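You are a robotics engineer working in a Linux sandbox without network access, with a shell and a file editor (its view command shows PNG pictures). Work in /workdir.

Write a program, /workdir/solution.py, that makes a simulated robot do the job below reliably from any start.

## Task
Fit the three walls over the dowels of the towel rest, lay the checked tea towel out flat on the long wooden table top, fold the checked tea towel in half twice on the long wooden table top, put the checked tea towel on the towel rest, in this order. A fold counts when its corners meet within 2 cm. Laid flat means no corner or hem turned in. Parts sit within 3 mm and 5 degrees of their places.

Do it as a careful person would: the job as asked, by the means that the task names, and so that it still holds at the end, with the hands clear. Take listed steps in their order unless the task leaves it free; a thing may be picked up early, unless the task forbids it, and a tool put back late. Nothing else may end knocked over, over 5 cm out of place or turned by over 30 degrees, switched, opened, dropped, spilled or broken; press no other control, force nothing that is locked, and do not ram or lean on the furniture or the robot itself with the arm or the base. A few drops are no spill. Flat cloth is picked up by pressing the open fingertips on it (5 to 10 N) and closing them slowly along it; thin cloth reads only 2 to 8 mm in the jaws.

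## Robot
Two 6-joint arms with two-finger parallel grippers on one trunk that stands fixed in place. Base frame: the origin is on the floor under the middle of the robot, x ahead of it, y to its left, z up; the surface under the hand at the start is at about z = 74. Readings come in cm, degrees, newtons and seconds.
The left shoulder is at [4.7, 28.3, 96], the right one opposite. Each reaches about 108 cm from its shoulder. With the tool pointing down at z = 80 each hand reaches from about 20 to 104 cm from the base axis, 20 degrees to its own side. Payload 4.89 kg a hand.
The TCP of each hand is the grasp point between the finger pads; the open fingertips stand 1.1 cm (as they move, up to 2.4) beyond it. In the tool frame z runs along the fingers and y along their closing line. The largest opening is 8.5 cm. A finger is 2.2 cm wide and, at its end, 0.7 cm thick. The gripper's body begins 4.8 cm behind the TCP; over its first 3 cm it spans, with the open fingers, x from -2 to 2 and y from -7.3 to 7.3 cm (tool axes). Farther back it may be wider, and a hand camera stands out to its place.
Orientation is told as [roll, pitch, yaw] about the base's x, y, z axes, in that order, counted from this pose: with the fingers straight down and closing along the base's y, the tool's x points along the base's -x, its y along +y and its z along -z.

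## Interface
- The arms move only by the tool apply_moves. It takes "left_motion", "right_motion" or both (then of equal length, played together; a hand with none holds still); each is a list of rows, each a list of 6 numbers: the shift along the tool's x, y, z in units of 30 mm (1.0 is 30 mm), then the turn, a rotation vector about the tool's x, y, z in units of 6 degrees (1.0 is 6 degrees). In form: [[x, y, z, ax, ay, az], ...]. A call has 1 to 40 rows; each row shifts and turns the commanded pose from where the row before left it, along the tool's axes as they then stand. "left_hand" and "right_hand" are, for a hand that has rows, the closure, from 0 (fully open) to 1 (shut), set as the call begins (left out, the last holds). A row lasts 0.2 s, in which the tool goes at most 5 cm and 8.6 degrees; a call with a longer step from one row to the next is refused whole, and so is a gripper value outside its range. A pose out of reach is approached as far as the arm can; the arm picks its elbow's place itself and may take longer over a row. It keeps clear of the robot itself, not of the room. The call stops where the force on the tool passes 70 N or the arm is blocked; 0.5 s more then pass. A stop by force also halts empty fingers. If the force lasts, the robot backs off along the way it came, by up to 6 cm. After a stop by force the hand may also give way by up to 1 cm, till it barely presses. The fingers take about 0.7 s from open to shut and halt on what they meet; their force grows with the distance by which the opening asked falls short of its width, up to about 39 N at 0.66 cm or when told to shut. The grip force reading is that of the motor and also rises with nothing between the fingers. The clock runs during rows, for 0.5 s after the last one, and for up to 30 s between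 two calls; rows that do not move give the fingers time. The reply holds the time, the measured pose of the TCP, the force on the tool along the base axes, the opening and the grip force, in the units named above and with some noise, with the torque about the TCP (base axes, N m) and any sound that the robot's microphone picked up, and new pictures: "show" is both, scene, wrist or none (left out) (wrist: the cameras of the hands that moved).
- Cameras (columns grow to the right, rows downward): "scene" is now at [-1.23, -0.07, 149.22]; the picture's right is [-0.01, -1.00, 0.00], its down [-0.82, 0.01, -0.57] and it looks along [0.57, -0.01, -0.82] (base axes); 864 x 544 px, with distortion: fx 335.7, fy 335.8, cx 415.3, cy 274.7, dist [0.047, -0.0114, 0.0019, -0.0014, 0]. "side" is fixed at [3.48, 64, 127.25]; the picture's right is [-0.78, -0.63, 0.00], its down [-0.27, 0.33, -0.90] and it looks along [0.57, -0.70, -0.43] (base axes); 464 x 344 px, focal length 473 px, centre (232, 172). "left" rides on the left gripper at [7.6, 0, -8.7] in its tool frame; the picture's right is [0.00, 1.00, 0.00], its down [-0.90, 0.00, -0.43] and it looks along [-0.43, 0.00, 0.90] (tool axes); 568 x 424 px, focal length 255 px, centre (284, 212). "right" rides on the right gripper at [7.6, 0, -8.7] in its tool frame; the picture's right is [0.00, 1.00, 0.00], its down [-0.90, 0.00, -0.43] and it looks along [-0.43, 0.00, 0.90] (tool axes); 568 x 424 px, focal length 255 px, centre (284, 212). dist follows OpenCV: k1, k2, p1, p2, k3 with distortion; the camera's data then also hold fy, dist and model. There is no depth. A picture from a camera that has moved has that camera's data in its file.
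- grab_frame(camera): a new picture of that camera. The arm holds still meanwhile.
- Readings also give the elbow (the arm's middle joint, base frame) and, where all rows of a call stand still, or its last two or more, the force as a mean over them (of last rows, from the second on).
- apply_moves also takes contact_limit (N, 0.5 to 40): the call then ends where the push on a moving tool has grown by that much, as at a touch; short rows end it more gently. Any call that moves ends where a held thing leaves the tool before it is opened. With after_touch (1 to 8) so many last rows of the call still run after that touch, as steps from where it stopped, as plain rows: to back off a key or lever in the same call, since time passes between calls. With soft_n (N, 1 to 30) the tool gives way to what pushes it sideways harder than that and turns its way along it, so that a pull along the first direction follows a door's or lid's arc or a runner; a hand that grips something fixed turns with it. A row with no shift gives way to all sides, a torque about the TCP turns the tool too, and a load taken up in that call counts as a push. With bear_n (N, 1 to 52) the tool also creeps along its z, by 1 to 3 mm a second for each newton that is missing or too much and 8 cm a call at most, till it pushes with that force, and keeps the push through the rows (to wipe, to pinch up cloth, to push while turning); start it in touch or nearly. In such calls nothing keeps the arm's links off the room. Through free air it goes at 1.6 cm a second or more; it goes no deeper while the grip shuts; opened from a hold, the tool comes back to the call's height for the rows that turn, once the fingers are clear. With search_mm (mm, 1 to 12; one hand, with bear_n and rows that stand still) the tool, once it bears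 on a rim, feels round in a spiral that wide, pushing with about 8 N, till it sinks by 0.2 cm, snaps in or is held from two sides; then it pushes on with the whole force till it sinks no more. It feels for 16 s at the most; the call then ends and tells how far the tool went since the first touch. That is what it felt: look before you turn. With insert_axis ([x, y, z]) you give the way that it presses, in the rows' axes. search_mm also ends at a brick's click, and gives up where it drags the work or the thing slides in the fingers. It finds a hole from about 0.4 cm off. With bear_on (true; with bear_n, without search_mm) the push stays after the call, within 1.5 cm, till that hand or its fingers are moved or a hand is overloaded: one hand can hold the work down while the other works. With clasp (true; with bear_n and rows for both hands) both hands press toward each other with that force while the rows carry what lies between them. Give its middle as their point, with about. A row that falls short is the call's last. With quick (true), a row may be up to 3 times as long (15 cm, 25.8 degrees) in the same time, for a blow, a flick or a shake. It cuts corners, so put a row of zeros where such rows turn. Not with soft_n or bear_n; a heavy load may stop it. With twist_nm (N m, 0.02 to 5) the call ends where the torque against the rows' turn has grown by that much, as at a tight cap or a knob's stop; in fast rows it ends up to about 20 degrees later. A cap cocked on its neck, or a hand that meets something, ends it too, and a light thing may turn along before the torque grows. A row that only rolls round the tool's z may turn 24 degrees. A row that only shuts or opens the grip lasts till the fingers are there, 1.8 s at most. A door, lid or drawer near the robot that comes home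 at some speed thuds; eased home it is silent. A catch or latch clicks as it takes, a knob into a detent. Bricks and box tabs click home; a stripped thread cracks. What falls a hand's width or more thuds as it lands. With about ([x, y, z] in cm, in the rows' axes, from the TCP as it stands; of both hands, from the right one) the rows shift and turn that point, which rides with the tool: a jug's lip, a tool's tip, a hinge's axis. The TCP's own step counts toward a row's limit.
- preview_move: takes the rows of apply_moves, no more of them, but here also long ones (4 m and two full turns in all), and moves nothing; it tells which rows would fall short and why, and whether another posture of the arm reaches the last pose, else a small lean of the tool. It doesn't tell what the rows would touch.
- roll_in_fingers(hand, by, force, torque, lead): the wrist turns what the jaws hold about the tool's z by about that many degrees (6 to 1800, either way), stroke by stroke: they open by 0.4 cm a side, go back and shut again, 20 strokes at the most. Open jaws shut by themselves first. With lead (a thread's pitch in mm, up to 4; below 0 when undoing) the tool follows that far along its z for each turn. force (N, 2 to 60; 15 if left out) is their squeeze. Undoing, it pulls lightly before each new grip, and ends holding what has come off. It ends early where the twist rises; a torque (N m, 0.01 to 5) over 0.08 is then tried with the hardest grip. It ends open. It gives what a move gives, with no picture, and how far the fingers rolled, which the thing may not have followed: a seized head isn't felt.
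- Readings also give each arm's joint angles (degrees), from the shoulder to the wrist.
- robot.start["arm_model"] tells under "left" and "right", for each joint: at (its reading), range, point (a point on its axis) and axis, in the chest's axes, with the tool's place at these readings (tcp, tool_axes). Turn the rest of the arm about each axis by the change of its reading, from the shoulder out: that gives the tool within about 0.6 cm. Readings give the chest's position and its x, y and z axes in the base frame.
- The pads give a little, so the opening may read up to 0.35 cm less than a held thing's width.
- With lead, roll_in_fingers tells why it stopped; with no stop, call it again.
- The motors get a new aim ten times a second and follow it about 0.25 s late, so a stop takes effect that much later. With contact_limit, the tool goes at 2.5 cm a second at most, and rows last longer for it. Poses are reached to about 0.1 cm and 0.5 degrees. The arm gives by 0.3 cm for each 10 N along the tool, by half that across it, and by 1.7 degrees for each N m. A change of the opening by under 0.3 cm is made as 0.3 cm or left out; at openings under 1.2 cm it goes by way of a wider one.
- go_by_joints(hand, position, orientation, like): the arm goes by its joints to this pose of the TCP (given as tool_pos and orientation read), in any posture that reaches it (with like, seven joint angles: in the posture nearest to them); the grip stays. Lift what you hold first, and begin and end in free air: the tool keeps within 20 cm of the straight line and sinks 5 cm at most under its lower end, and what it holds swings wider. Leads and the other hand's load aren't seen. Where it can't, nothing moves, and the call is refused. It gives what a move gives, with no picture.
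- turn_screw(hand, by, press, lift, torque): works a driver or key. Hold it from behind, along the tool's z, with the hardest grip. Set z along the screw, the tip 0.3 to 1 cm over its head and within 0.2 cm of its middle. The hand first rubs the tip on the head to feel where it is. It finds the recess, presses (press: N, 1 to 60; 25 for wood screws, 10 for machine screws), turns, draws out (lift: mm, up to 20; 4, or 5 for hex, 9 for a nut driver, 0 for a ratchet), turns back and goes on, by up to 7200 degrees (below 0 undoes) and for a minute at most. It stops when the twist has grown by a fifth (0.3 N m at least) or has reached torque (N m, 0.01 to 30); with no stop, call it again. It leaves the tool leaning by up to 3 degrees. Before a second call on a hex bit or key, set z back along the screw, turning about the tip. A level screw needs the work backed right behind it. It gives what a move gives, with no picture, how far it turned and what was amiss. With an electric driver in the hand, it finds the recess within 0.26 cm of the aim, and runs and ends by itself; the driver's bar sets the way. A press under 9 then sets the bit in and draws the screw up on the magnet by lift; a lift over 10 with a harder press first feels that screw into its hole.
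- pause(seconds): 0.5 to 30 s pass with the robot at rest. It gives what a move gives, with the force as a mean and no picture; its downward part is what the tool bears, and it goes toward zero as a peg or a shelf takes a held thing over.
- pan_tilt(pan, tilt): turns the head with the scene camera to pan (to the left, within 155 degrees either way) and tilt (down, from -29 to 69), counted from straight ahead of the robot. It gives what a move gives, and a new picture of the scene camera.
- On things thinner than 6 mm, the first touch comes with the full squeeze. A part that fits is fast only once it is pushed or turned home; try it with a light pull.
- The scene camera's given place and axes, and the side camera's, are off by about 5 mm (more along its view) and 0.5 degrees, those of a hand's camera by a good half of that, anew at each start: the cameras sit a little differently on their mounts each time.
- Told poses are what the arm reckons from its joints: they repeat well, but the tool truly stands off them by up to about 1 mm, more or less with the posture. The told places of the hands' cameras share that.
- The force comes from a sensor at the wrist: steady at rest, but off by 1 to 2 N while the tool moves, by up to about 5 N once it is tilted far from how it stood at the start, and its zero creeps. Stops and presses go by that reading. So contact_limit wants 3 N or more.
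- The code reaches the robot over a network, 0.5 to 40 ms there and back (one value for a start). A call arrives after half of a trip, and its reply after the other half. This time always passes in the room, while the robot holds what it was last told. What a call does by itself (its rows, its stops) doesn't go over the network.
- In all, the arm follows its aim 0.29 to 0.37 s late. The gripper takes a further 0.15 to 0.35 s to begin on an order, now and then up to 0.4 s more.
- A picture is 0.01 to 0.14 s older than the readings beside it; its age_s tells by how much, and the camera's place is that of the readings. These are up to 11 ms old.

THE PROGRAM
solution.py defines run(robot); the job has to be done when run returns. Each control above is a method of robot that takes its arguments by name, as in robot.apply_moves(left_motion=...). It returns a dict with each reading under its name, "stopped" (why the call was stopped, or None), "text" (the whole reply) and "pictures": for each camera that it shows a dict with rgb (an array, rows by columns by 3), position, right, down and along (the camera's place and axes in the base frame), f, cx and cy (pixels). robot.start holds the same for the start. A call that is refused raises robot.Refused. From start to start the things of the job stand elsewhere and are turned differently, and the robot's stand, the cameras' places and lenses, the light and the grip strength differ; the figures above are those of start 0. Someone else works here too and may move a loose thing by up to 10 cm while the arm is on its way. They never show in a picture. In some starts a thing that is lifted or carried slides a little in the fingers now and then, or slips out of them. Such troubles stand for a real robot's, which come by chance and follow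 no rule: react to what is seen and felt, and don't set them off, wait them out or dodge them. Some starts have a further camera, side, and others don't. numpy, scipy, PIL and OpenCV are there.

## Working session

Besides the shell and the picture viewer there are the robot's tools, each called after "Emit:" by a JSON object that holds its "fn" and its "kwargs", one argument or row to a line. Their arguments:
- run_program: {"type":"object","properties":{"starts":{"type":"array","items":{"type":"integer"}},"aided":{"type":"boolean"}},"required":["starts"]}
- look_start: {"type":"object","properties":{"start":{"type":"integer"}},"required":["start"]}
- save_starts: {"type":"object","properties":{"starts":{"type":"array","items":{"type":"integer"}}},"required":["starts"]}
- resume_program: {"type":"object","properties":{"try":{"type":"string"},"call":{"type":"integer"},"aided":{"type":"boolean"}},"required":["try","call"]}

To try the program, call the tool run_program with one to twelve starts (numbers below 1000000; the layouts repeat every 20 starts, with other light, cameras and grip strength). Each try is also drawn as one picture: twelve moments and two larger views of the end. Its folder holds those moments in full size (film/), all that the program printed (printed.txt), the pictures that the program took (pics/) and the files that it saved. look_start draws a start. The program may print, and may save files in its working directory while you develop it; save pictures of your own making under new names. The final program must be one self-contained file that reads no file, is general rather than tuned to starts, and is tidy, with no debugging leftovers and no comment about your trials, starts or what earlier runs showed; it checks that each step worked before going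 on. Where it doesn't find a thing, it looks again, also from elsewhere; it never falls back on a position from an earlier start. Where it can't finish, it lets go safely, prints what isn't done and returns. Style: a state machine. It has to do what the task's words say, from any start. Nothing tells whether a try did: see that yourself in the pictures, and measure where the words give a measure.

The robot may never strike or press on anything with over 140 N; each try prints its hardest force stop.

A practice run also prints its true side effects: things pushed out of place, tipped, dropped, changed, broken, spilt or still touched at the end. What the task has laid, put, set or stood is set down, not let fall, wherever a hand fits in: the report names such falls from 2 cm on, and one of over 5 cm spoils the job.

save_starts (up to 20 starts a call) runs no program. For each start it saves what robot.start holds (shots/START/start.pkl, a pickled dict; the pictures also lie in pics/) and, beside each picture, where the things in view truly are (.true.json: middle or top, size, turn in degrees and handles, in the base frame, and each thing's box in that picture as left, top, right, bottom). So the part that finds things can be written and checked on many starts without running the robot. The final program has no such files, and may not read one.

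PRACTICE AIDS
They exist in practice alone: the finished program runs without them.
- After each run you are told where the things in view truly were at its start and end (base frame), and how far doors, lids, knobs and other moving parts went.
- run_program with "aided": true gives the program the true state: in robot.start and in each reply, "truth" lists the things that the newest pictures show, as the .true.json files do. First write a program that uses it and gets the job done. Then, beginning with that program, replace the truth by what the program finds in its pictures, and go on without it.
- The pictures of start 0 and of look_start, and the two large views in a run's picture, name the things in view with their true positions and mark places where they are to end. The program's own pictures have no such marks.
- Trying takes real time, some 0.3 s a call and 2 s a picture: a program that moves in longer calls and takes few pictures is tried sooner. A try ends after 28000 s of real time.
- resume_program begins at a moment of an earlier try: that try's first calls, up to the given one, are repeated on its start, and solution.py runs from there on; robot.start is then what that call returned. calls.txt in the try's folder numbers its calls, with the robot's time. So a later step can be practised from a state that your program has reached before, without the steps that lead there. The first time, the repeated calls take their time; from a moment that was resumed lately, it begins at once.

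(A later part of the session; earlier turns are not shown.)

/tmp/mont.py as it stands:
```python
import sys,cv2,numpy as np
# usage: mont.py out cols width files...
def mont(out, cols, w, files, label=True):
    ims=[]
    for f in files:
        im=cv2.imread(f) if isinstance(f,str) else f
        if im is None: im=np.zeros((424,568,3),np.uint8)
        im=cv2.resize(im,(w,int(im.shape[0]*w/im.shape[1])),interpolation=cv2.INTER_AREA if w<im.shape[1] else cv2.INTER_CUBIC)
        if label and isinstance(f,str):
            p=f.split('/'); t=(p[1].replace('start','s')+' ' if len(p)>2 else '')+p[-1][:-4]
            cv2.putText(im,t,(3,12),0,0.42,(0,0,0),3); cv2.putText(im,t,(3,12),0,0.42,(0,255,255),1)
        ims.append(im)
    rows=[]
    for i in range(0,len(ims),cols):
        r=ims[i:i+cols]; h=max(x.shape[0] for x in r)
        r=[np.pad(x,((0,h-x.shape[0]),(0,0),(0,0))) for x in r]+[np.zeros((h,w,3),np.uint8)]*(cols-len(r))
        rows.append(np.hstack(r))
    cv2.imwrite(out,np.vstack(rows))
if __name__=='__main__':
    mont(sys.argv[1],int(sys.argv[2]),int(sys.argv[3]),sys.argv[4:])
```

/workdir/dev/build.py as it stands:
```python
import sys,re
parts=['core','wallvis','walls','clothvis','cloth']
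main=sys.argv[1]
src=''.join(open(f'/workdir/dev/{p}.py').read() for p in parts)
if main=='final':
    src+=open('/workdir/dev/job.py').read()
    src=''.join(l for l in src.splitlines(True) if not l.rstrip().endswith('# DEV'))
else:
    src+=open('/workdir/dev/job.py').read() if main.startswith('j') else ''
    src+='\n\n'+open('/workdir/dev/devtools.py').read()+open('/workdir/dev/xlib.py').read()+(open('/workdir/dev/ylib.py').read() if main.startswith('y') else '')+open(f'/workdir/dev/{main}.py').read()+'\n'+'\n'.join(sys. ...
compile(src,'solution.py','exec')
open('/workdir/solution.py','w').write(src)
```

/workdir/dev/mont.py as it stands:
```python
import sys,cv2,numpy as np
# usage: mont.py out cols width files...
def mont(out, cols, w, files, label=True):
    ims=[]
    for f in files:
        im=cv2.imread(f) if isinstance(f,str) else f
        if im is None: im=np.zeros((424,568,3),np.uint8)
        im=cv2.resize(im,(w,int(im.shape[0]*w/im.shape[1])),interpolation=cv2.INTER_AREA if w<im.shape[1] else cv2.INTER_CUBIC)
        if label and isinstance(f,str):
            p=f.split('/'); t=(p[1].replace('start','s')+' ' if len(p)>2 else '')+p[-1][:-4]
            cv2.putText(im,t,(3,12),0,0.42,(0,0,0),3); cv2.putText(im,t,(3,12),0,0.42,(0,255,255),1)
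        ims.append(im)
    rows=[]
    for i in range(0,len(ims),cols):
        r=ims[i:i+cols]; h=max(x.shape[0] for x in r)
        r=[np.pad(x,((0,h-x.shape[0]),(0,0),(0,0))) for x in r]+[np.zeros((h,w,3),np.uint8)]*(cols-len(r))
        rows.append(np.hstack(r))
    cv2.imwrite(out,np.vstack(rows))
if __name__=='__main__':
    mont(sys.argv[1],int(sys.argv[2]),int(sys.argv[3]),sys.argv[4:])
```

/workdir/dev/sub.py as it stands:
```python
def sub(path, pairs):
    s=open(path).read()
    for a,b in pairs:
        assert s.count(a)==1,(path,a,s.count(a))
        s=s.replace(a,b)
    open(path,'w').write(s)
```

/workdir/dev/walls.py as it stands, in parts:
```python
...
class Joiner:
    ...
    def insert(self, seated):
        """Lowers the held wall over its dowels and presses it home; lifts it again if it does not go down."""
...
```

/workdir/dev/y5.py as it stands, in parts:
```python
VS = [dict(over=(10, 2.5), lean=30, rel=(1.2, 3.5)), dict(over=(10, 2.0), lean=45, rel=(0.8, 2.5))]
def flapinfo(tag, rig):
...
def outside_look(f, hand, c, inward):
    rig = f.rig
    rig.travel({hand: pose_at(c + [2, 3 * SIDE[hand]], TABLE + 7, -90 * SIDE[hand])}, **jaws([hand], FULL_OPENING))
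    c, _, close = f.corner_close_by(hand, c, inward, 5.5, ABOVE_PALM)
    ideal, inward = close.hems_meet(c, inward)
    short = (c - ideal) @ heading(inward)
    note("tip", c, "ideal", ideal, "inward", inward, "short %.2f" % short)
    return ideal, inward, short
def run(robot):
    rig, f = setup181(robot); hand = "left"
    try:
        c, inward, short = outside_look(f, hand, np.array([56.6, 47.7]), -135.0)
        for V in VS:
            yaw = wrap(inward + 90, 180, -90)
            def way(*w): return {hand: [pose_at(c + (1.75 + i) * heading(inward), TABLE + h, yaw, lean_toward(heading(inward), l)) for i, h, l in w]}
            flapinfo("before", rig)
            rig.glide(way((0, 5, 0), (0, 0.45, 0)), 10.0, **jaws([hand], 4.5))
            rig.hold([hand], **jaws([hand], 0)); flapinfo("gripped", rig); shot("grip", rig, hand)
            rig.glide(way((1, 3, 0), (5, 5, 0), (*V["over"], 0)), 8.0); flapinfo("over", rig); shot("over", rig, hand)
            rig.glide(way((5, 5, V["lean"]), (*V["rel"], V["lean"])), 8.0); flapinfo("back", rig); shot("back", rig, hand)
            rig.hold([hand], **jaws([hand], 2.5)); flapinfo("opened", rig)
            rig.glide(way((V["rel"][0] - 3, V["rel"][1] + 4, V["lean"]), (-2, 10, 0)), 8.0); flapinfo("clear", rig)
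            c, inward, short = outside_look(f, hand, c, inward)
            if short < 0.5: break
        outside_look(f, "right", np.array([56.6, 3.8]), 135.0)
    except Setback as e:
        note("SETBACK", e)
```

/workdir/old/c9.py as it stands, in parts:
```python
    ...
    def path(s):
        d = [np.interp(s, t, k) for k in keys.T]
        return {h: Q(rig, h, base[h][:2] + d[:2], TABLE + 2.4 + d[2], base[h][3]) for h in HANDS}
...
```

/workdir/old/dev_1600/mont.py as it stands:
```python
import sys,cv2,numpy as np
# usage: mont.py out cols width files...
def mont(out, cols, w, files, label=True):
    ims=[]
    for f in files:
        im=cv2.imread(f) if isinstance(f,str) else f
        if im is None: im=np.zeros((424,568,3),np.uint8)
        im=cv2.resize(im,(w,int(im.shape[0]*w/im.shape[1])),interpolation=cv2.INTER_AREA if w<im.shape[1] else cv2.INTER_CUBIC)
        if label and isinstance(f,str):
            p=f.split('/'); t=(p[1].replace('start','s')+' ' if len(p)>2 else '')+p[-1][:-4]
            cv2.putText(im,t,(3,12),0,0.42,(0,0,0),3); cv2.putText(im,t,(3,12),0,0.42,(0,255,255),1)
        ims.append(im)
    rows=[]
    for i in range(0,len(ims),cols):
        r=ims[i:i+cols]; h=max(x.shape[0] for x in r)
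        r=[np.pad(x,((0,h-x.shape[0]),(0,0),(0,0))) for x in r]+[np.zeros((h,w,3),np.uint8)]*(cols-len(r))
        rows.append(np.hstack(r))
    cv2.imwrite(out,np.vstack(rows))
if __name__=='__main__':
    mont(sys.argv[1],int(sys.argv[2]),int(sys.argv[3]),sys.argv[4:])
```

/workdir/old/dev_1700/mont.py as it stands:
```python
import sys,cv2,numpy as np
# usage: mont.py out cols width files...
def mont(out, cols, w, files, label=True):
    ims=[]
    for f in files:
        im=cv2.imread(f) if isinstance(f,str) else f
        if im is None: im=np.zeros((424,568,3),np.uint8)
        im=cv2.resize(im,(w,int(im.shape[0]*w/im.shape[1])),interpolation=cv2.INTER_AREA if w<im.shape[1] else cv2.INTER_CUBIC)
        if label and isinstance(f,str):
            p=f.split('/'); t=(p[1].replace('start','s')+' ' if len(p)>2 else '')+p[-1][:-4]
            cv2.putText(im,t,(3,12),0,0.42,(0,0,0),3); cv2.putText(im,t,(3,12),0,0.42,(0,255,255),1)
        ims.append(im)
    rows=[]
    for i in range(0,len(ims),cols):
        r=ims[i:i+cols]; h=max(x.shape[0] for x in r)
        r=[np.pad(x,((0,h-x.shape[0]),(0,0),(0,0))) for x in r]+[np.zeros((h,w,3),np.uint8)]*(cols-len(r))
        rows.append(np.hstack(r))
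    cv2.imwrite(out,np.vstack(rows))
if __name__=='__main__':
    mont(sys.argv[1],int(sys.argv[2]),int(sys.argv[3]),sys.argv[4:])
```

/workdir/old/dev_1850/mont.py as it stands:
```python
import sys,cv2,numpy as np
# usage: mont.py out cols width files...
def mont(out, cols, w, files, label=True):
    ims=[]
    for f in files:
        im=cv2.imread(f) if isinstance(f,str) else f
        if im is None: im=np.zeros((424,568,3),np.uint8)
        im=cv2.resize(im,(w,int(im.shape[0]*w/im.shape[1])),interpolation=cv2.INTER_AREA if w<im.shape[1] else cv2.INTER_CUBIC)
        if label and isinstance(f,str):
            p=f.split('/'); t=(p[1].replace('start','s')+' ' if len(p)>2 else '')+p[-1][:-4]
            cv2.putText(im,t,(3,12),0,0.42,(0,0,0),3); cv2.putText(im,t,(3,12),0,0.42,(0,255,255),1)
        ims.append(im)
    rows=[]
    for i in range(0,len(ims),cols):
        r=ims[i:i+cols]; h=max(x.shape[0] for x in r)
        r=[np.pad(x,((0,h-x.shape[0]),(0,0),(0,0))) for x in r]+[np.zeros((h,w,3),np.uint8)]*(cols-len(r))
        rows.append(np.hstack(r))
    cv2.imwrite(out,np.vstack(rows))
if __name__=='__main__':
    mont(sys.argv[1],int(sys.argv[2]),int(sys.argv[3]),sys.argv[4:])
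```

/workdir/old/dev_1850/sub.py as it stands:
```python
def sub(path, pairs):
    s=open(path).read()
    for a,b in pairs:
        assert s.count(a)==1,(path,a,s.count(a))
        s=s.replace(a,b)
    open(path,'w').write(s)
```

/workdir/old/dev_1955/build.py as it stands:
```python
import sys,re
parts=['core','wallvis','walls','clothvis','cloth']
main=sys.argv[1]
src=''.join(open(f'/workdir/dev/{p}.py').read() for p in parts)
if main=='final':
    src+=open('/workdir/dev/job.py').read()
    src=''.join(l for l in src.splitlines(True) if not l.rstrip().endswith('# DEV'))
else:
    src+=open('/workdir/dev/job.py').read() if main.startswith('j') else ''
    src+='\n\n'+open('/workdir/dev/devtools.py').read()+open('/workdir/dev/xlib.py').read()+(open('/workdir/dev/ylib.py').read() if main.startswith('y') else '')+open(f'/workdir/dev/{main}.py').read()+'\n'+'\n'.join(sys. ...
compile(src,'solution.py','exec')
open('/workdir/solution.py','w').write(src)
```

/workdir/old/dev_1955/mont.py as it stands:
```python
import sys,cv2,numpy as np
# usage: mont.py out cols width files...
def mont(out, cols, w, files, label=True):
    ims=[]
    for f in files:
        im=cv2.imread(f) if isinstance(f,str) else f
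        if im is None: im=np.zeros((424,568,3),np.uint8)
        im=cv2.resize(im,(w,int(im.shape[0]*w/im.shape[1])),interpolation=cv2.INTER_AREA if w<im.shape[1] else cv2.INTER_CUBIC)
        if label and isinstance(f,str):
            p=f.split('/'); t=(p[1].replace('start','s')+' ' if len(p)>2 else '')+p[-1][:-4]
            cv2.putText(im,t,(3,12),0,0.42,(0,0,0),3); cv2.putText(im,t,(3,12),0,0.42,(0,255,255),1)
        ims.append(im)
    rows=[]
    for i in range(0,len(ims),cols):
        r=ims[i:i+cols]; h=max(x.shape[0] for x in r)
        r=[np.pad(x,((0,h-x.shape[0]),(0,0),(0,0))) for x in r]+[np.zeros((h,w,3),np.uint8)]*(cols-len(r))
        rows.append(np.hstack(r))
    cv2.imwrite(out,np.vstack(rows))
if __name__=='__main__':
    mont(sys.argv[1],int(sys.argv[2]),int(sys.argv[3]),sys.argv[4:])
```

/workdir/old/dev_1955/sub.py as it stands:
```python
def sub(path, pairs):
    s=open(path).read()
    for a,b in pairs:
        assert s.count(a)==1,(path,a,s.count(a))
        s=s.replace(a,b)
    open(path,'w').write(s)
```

View /tmp/m.png

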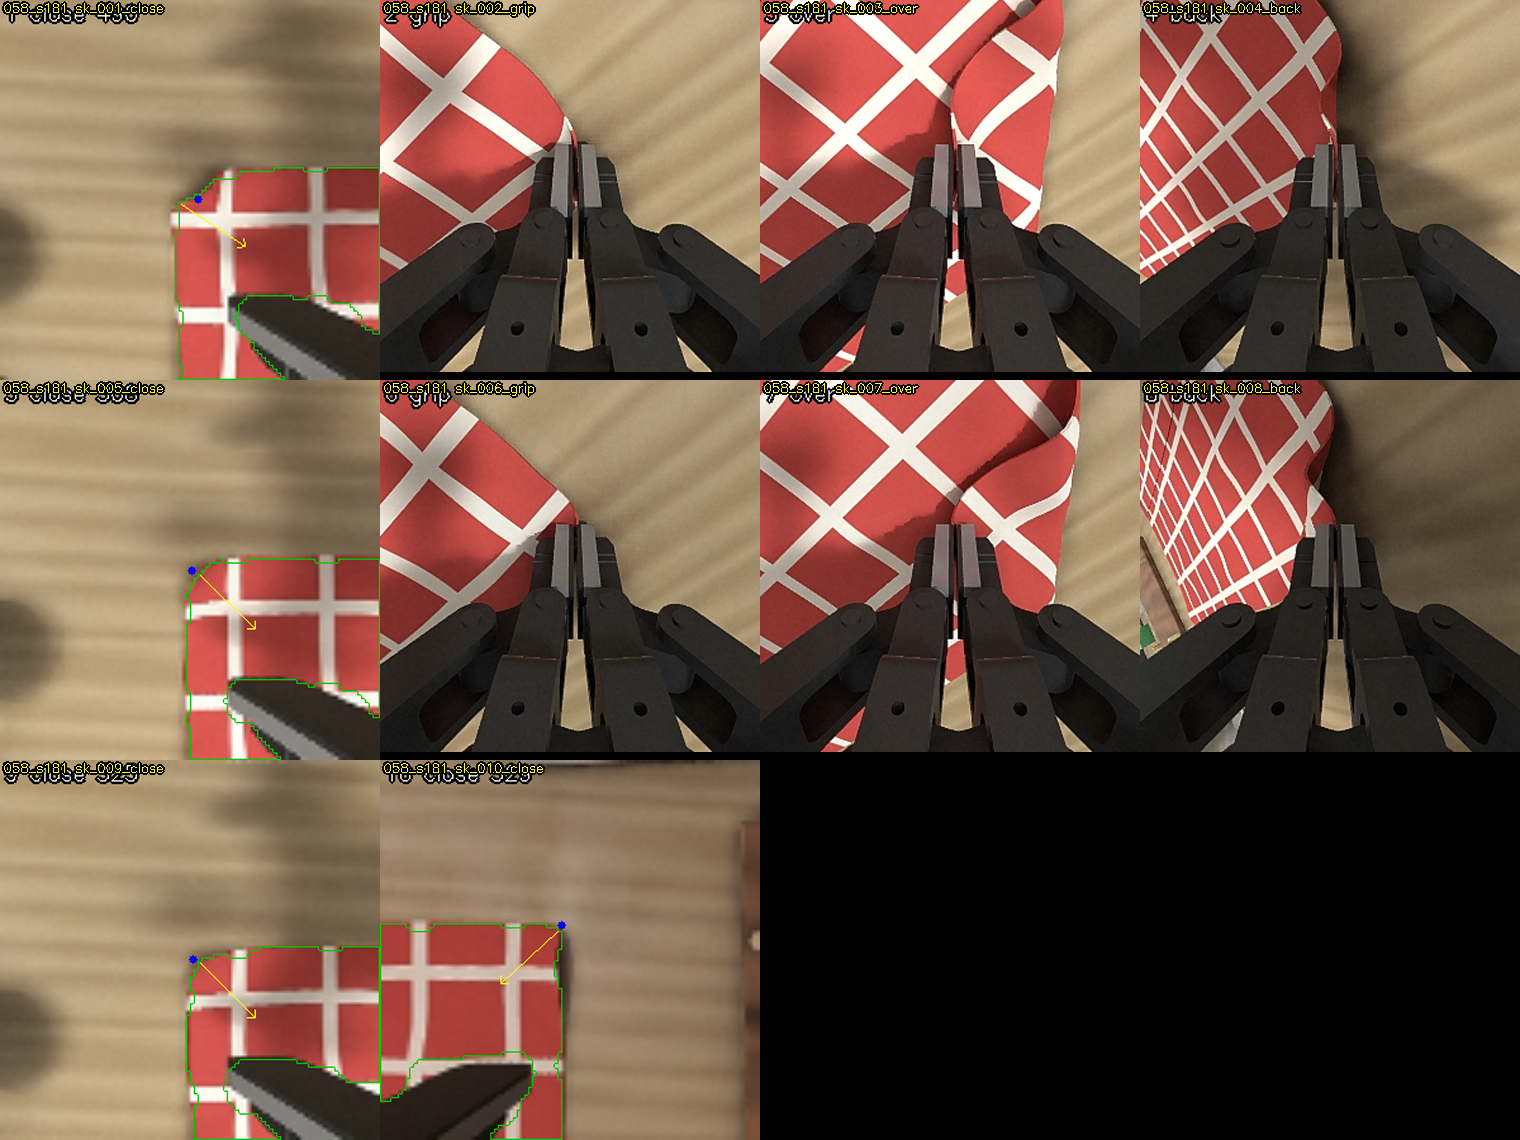

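```bash
cd /workdir && python3 - <<'EOF'
import sys; sys.path.insert(0,'dev')
from sub import sub
sub('dev/y5.py',[('VS = [dict(over=(10, 2.5), lean=30, rel=(1.2, 3.5)), dict(over=(10, 2.0), lean=45, rel=(0.8, 2.5))]','VS = [dict(over=(9, 0.6), lean=30, rel=(1.4, 3.5))]'),
('way((1, 3, 0), (5, 5, 0), (*V["over"], 0))','way((1, 3, 0), (5, 4, 0), (8, 1.5, 0), (*V["over"], 0))'),
('way((5, 5, V["lean"]), (*V["rel"], V["lean"]))','way((8, 2.5, 0), (5, 5, V["lean"]), (*V["rel"], V["lean"]))'),
('        outside_look(f, "right", np.array([56.6, 3.8]), 135.0)\n','')])
EOF
python3 dev/build.py y5
```

```text
(no output)
```

Emit:
{"fn": "resume_program", "kwargs": {
  "try": "055_start181",
  "call": 236,
  "aided": true
}}

```text
start 181: the program ran to its end; ended at 507 s after 19 calls; force stops 0; side effects: none; picture: runs/059_start181/film.png
truly, at the start (base frame, cm): towel rest middle [50.6, -16.2, 75.5], turned -89.0 degrees; long wall middle [33.7, -23.0, 75.8], turned -84.0 degrees; short wall middle [27.5, -26.2, 75.8], turned -91.0 degrees; short wall middle [22.8, -29.7, 75.8], turned -90.0 degrees; checked tea towel middle [49.0, 15.9, 76.1], its own corners [[47.9, 25.1, 76.9], [43.0, 11.6, 74.1], [45.2, 6.5, 75.9], [58.1, 23.8, 74.1]], 23% lying open; long wooden table top top [54.0, 5.0, 74.0], turned 90.0 degrees; towel rest top [49.7, -16.2, 75.2], turned -89.0 degrees; descaler box middle [44.5, -53.0, 75.4], turned 0.0 degrees; sponge box middle [54.0, -60.5, 75.8], turned -90.0 degrees; scourer box middle [41.5, -61.5, 75.9], turned 0.0 degrees; glove box middle [31.0, -53.0, 75.3], turned 0.0 degrees; towel rest leaflet middle [76.7, -14.4, 87.3], turned -87.0 degrees; dish soap box middle [29.0, -61.5, 75.5], turned 0.0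 degrees
truly, at the end (base frame, cm): towel rest middle [51.5, -21.1, 75.5], turned -89.0 degrees; long wall middle [33.7, -23.0, 75.8], turned -84.0 degrees; short wall middle [27.5, -26.2, 75.8], turned -91.0 degrees; short wall middle [22.8, -29.7, 75.8], turned -90.0 degrees; checked tea towel middle [44.6, 26.6, 74.1], its own corners [[58.0, 4.4, 74.1], [57.6, 48.6, 74.8], [39.5, 48.6, 75.1], [39.6, 4.5, 74.3]], 82% lying open; long wooden table top top [54.0, 5.0, 74.0], turned 90.0 degrees; towel rest top [50.6, -21.2, 75.2], turned -89.0 degrees; cutlery cup middle [53.5, 62.5, 78.3], turned -90.0 degrees; drying peg middle [53.5, 69.4, 77.4], turned -90.0 degrees; drying peg middle [53.5, 75.2, 77.4], turned -90.0 degrees; glass tier middle [39.0, 69.8, 76.1], turned -90.0 degrees; drying peg middle [53.5, 81.0, 77.4], turned -90.0 degrees; descaler box middle [44.5, -53.0, 75.4], turned 0.0 degrees; glove box middle [31.0, -53.0, 75.3], turned 0.0 degrees; scourer box middle [41.5, -61.5, 75.9], turned 0.0 degrees; sponge box middle [54.0, -60.5, 75.8], turned -90.0 degrees
```

```bash
cd /workdir && cat runs/059_start181/log.txt | cut -c1-220; python3 dev/mont.py /tmp/m.png 5 300 runs/059_start181/sk_*.png
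```

```text
[   5|490.4] tip [55.86 48.12] ideal [57.55 48.57] inward -133.46309 short 1.49
[   6|490.4] before [56.1 47.3 75.5] k0 [57.7  3.8 74.1] k0k1 43.5 top 75.50 w 8.49 g 0 [ 58.7   50.72  81.01 -90.1    0.3   -0.1 ]
[  18|495.0] gripped [56.3 47.4 75.9] k0 [58.   4.4 74.1] k0k1 43.0 top 75.90 w 0.16 g 39 [ 56.43  47.32  74.54 -43.4   -0.28  -0.15]
[  31|497.8] over [50.  40.8 76. ] k0 [58.   4.4 74.1] k0k1 37.3 top 76.00 w 0.16 g 39 [ 50.14  40.71  74.65 -43.4    0.     0.  ]
[  45|500.5] back [55.8 46.9 78.6] k0 [58.   4.4 74.1] k0k1 42.6 top 78.60 w 0.16 g 39 [ 55.41  46.32  77.39 -43.45 -21.49  20.64]
[  51|502.0] opened [57.6 48.6 74.8] k0 [58.   4.4 74.1] k0k1 44.2 top 75.10 w 2.44 g 0 [ 55.4   46.31  77.39 -43.53 -21.97  20.72]
[  56|504.7] clear [57.6 48.6 74.8] k0 [58.   4.4 74.1] k0k1 44.2 top 75.10 w 2.44 g 0 [ 57.69  48.73  84.05 -43.3    0.14   0.15]
[  60|507.4] tip [57.22 48.23] ideal [57.88 48.64] inward -135.3024 short 0.76
```

View /tmp/m.png

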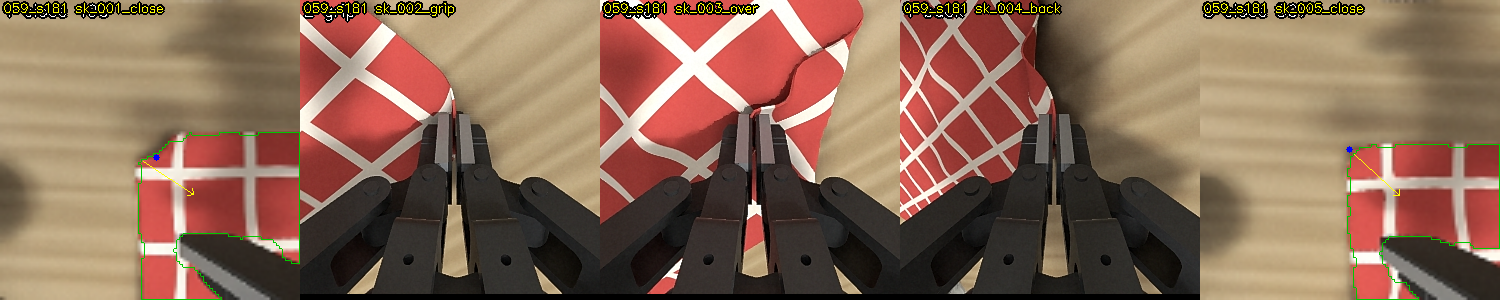

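```bash
cd /workdir
python3 dev/seq.py 053 2>&1 | cut -c1-170 | head -190
```

```text
== 053_start161
 223 fit_wall 0.23 80.9 [19.29 18.24] d6.49 a279  [0013] n16.0 s5.56
 258 draw_out 0.30 80.1 [16.36 34.14] d7.29 a371 0.27
 333 double_ov 0.58 75.7 [21.52 47.42] d10.98 a714 0.21,0.33
 396 open_out 0.97 75.5 [28.68 43.63] d1.46 a1223 0.21,0.0,0.24 [3333] n27.3 s0.32
 430 pull_diag 0.97 75.1 [28.66 44.34] d1.23 a1240  [3333] n28.7 s2.44
 466 pull_hems 0.98 74.5 [29.03 44.33] d0.91 a1263  [3333] n28.7 s1.97
 487 square_up 0.99 74.7 [28.89 44.53] d0.86 a1263  [3333] n28.6 s-0.96
 506 square_up 1.00 74.7 [29.09 44.44] d0.64 a1277  [3333] n28.9 s-0.22
 543 fold_acro 0.50 75.6 [29.9  22.02] d0.63 a643 0.24,0.27
   ! 589.1 fold_along the left hand's move ended early: out of reach
 599 put_towel 0.27 75.7 [15.17 22.06] d0.88 a320 
 637 undo_fold 0.28 78.9 [11.92 39.1 ] d6.16 a318 0.24
 722 double_ov 0.58 76.4 [22.31 48.69] d12.20 a692 0.27,0.15,0.21
 783 open_out 0.86 76.3 [27.19 42.66] d3.37 a1052 0.24,0.0,0.93 [3002] n25.7 s6.46
 833 lay_again 0.82 76.4 [25.14 44.27] d2.72 a1044 0.24,0.27 [0233] n21.4 s2.58
 886 lay_again 0.89 75.4 [25.65 44.64] d2.37 a1124 0.24,0.27 [3133] n24.0 s2.19
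 925 pull_diag 0.97 75.1 [28.7  44.28] d1.96 a1240  [3133] n27.5 s2.97
 959 pull_hems 0.99 74.6 [29.11 44.36] d1.78 a1267  [3133] n27.6 s2.35
 1005 lay_again 0.89 75.4 [25.86 44.64] d2.05 a1126 0.24,0.24
== 053_start167
 167 fit_wall 0.25 80.9 [18.72 21.42] d7.05 a305  [3302] n9.4 s3.54
 207 draw_out 0.32 79.6 [18.65 30.22] d10.93 a395 0.2
 279 double_ov 0.90 76.1 [27.98 43.46] d2.81 a1141 0.2,0.32 [3133] n22.8 s0.03
 309 pull_diag 0.99 75.4 [28.63 44.32] d1.42 a1239  [3333] n27.5 s2.48
 341 pull_hems 1.00 74.7 [29.23 44.26] d0.72 a1273  [3333] n28.7 s1.36
 360 square_up 1.00 74.7 [29.17 44.55] d0.63 a1279  [3333] n28.8 s-0.72
 396 fold_acro 0.51 75.4 [29.69 22.22] d0.66 a641 0.28,0.28
 452 fold_alon 0.27 75.8 [15.37 22.17] d0.70 a327 0.48,0.48
 507 even_up 0.27 75.7 [15.26 22.17] d0.67 a326 0.56,0.48
 556 put_on_re 0.27 76.8 [15.43 22.55] d0.80 a335 0.4,0.40
== 053_start170
   ! 121.9 fit_wall the right hand's move ended early: stopped in row 5 (right hand): the held thing 
   ! 146.4 fit_wall the right hand's move ended early: stopped in row 3 (right hand): the held thing 
 291 fit_wall 0.23 80.6 [19.01 19.17] d5.22 a288  [0302] n11.6 s4.40
 327 draw_out 0.29 80.9 [18.09 27.95] d9.39 a358 0.4
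 403 double_ov 0.36 77.6 [13.48 42.04] d4.98 a420 0.28,0.32 [0230] n10.0 s-3.73
 437 draw_out 0.38 80.0 [18.12 33.15] d8.71 a458 0.44
 512 double_ov 0.55 77.6 [18.99 41.82] d5.09 a669 0.32,0.32 [0313] n11.0 s-1.84
 550 draw_out 0.39 79.5 [17.95 35.11] d6.85 a488 0.4
 629 double_ov 0.58 76.7 [22.72 48.71] d11.85 a712 0.28,0.28
 679 open_out 0.93 75.6 [28.59 43.04] d1.60 a1192 0.24,0.2 [1323] n26.7 s0.01
 715 pull_diag 0.92 75.0 [28.4  43.99] d1.82 a1201  [1333] n27.9 s2.36
 750 pull_hems 0.97 75.0 [28.75 44.28] d1.36 a1245  [1333] n27.9 s0.60
 803 lay_again 0.84 75.9 [25.22 44.44] d2.23 a1068 0.28,0.24 [1330] n23.0 s-0.35
 855 lay_again 0.77 75.2 [22.26 44.46] d1.20 a968 0.28,0.24 [1333] n20.4 s-0.22
 890 pull_diag 0.96 75.1 [28.36 44.6 ] d1.55 a1222  [3333] n28.4 s2.98
 926 pull_hems 0.99 75.1 [29.08 44.27] d1.15 a1262  [3333] n28.5 s1.32
 947 square_up 1.00 75.1 [29.34 44.37] d0.67 a1283  [3333] n28.8 s-0.82
 985 fold_acro 0.52 75.5 [29.69 22.22] d0.64 a646 0.28,0.28
== 053_start172
 179 fit_wall 0.26 81.1 [21.21 19.8 ] d7.04 a320  [0312] n12.3 s7.60
 216 draw_out 0.33 80.5 [18.08 28.94] d7.53 a400 0.32
 291 double_ov 0.35 77.8 [12.81 43.88] d5.44 a399 0.24,0.41 [0032] n11.5 s0.40
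 331 draw_out 0.33 80.9 [15.43 38.91] d5.36 a397 0.41
 405 double_ov 0.39 77.8 [13.99 42.92] d3.93 a479 0.32,0.27 [3013] n11.2 s1.52
 441 draw_out 0.33 80.7 [17.57 31.8 ] d4.45 a416 0.43
 518 double_ov 0.66 77.4 [25.69 43.68] d13.73 a821 0.19,0.35
 577 open_out 0.92 76.2 [28.59 42.84] d3.30 a1164 0.0,0.24,0.27 [3323] n25.2 s-3.10
 611 pull_diag 0.96 74.9 [28.66 44.32] d1.22 a1236  [3333] n28.5 s1.78
 642 pull_hems 0.99 74.9 [29.09 44.24] d1.14 a1261  [3333] n28.6 s1.31
 660 square_up 1.00 75.0 [29.26 44.28] d0.72 a1276  [3333] n28.9 s-0.61
 697 fold_acro 0.52 75.5 [29.9  22.22] d0.65 a648 0.24,0.27
 755 fold_alon 0.26 75.5 [15.15 22.42] d0.77 a324 0.41,0.49
 809 even_up 0.27 76.0 [15.04 22.26] d0.70 a323 0.35,0.35
 861 put_on_re 0.27 77.1 [15.34 22.67] d0.74 a335 0.35,0.35
== 053_start174
   ! 89.8 fit_wall the wall did not go down over its dowels
 205 fit_wall 0.22 81.0 [22.63 16.92] d6.80 a277  [3001] n18.4 s-0.65
 243 draw_out 0.27 79.7 [14.14 31.98] d5.88 a313 0.48
 324 double_ov 0.59 75.8 [22.48 47.08] d11.04 a702 0.24,0.28
 390 open_out 0.93 76.2 [29.16 43.11] d3.14 a1174 0.24,0.04,0.28 [3032] n27.9 s3.52
 440 lay_again 0.80 77.4 [24.85 43.34] d3.81 a1009 0.24,0.24 [3033] n22.8 s4.60
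 490 lay_again 0.66 76.4 [20.2  44.85] d3.20 a823 0.36,0.4 [3133] n17.1 s3.73
   ! 507.2 pull_diagonals the towel is not where it was seen
 515 put_towel 0.77 76.8 [23.51 45.68] d4.03 a968  [3130] n19.5 s-6.13
 565 lay_again 0.89 75.3 [25.78 44.42] d1.47 a1123 0.28,0.28 [3133] n23.7 s0.57
   ! 580.8 pull_diagonals the towel is not where it was seen
 589 put_towel 0.92 75.3 [27.88 43.84] d2.52 a1162  [3133] n26.2 s-3.62
 618 pull_diag 0.95 75.0 [28.47 44.34] d1.81 a1222  [3133] n27.2 s3.52
 650 pull_diag 0.97 74.8 [28.56 44.32] d1.83 a1227  [3133] n27.4 s3.44
 700 lay_again 0.81 76.0 [24.33 44.5 ] d1.88 a1037 0.28,0.24 [3130] n21.6 s2.09
 742 draw_out 0.48 77.1 [15.93 48.42] d8.20 a560 0.32
 817 double_ov 0.56 75.9 [21.37 46.87] d11.21 a678 0.36,0.32
 869 open_out 0.96 75.5 [28.81 43.16] d2.36 a1212 0.24,0.2 [3132] n26.4 s2.06
 904 pull_diag 0.96 74.9 [28.46 44.21] d1.92 a1224  [3133] n27.9 s3.72
 936 pull_hems 1.00 74.6 [29.25 44.24] d1.97 a1270  [3133] n27.6 s2.47
 984 lay_again 0.81 77.3 [24.46 44.44] d1.89 a1045 0.24,0.32 [3133] n21.6 s2.29
   ! 1005.9 pull_diagonals the towel is not where it was seen
== 053_start179
   ! 149.2 fit_wall the right hand's move ended early: stopped in row 3 (right hand): the held thing 
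   ! 172.4 fit_wall the right hand's move ended early: stopped in row 3 (right hand): the held thing 
 233 fit_wall 0.27 81.6 [20.35 19.87] d5.94 a314  [0102] n9.8 s2.97
 269 draw_out 0.30 78.0 [19.2 28.7] d11.73 a359 0.2
 345 double_ov 0.40 77.5 [16.65 42.65] d6.04 a488 0.32,0.41 [3330] n12.0 s-1.49
 381 draw_out 0.31 79.7 [13.12 40.82] d7.39 a375 0.36
 452 double_ov 0.58 76.3 [21.97 47.86] d11.57 a705 0.32,0.27
 500 open_out 0.93 76.3 [29.09 42.24] d5.30 a1163 0.27,0.44 [1323] n26.9 s-5.81
 533 pull_diag 0.88 75.8 [28.84 41.06] d4.32 a1118  [1333] n28.5 s-2.42
 565 pull_hems 0.93 75.8 [28.79 43.42] d4.62 a1198  [0333] n27.3 s-2.90
 614 lay_again 0.83 76.4 [25.09 44.28] d1.81 a1058 0.27,0.32 [1333] n22.1 s-1.67
 646 pull_diag 0.85 76.3 [27.15 43.24] d3.28 a1092  [3330] n24.1 s2.36
 695 lay_again 0.81 77.6 [24.74 44.49] d2.04 a1055 0.27,0.27 [3333] n24.2 s0.27
 727 pull_diag 0.93 76.3 [28.51 43.9 ] d2.35 a1193  [3333] n28.3 s3.58
 757 pull_hems 0.97 76.1 [28.85 44.22] d0.99 a1250  [3333] n28.2 s1.68
 774 square_up 1.00 76.1 [29.15 44.33] d0.82 a1273  [3333] n28.4 s-1.02
 791 square_up 1.00 76.1 [29.37 44.51] d0.68 a1288  [3333] n28.5 s0.12
 829 fold_acro 0.52 75.3 [29.81 22.23] d0.63 a649 0.32,0.32
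 889 fold_alon 0.29 75.7 [15.15 22.22] d0.76 a324 0.48,0.68
 940 even_up 0.27 75.7 [15.13 22.28] d0.67 a325 0.44,0.48
 991 put_on_re 0.27 76.8 [15.42 22.54] d0.74 a336 0.41,0.44
```

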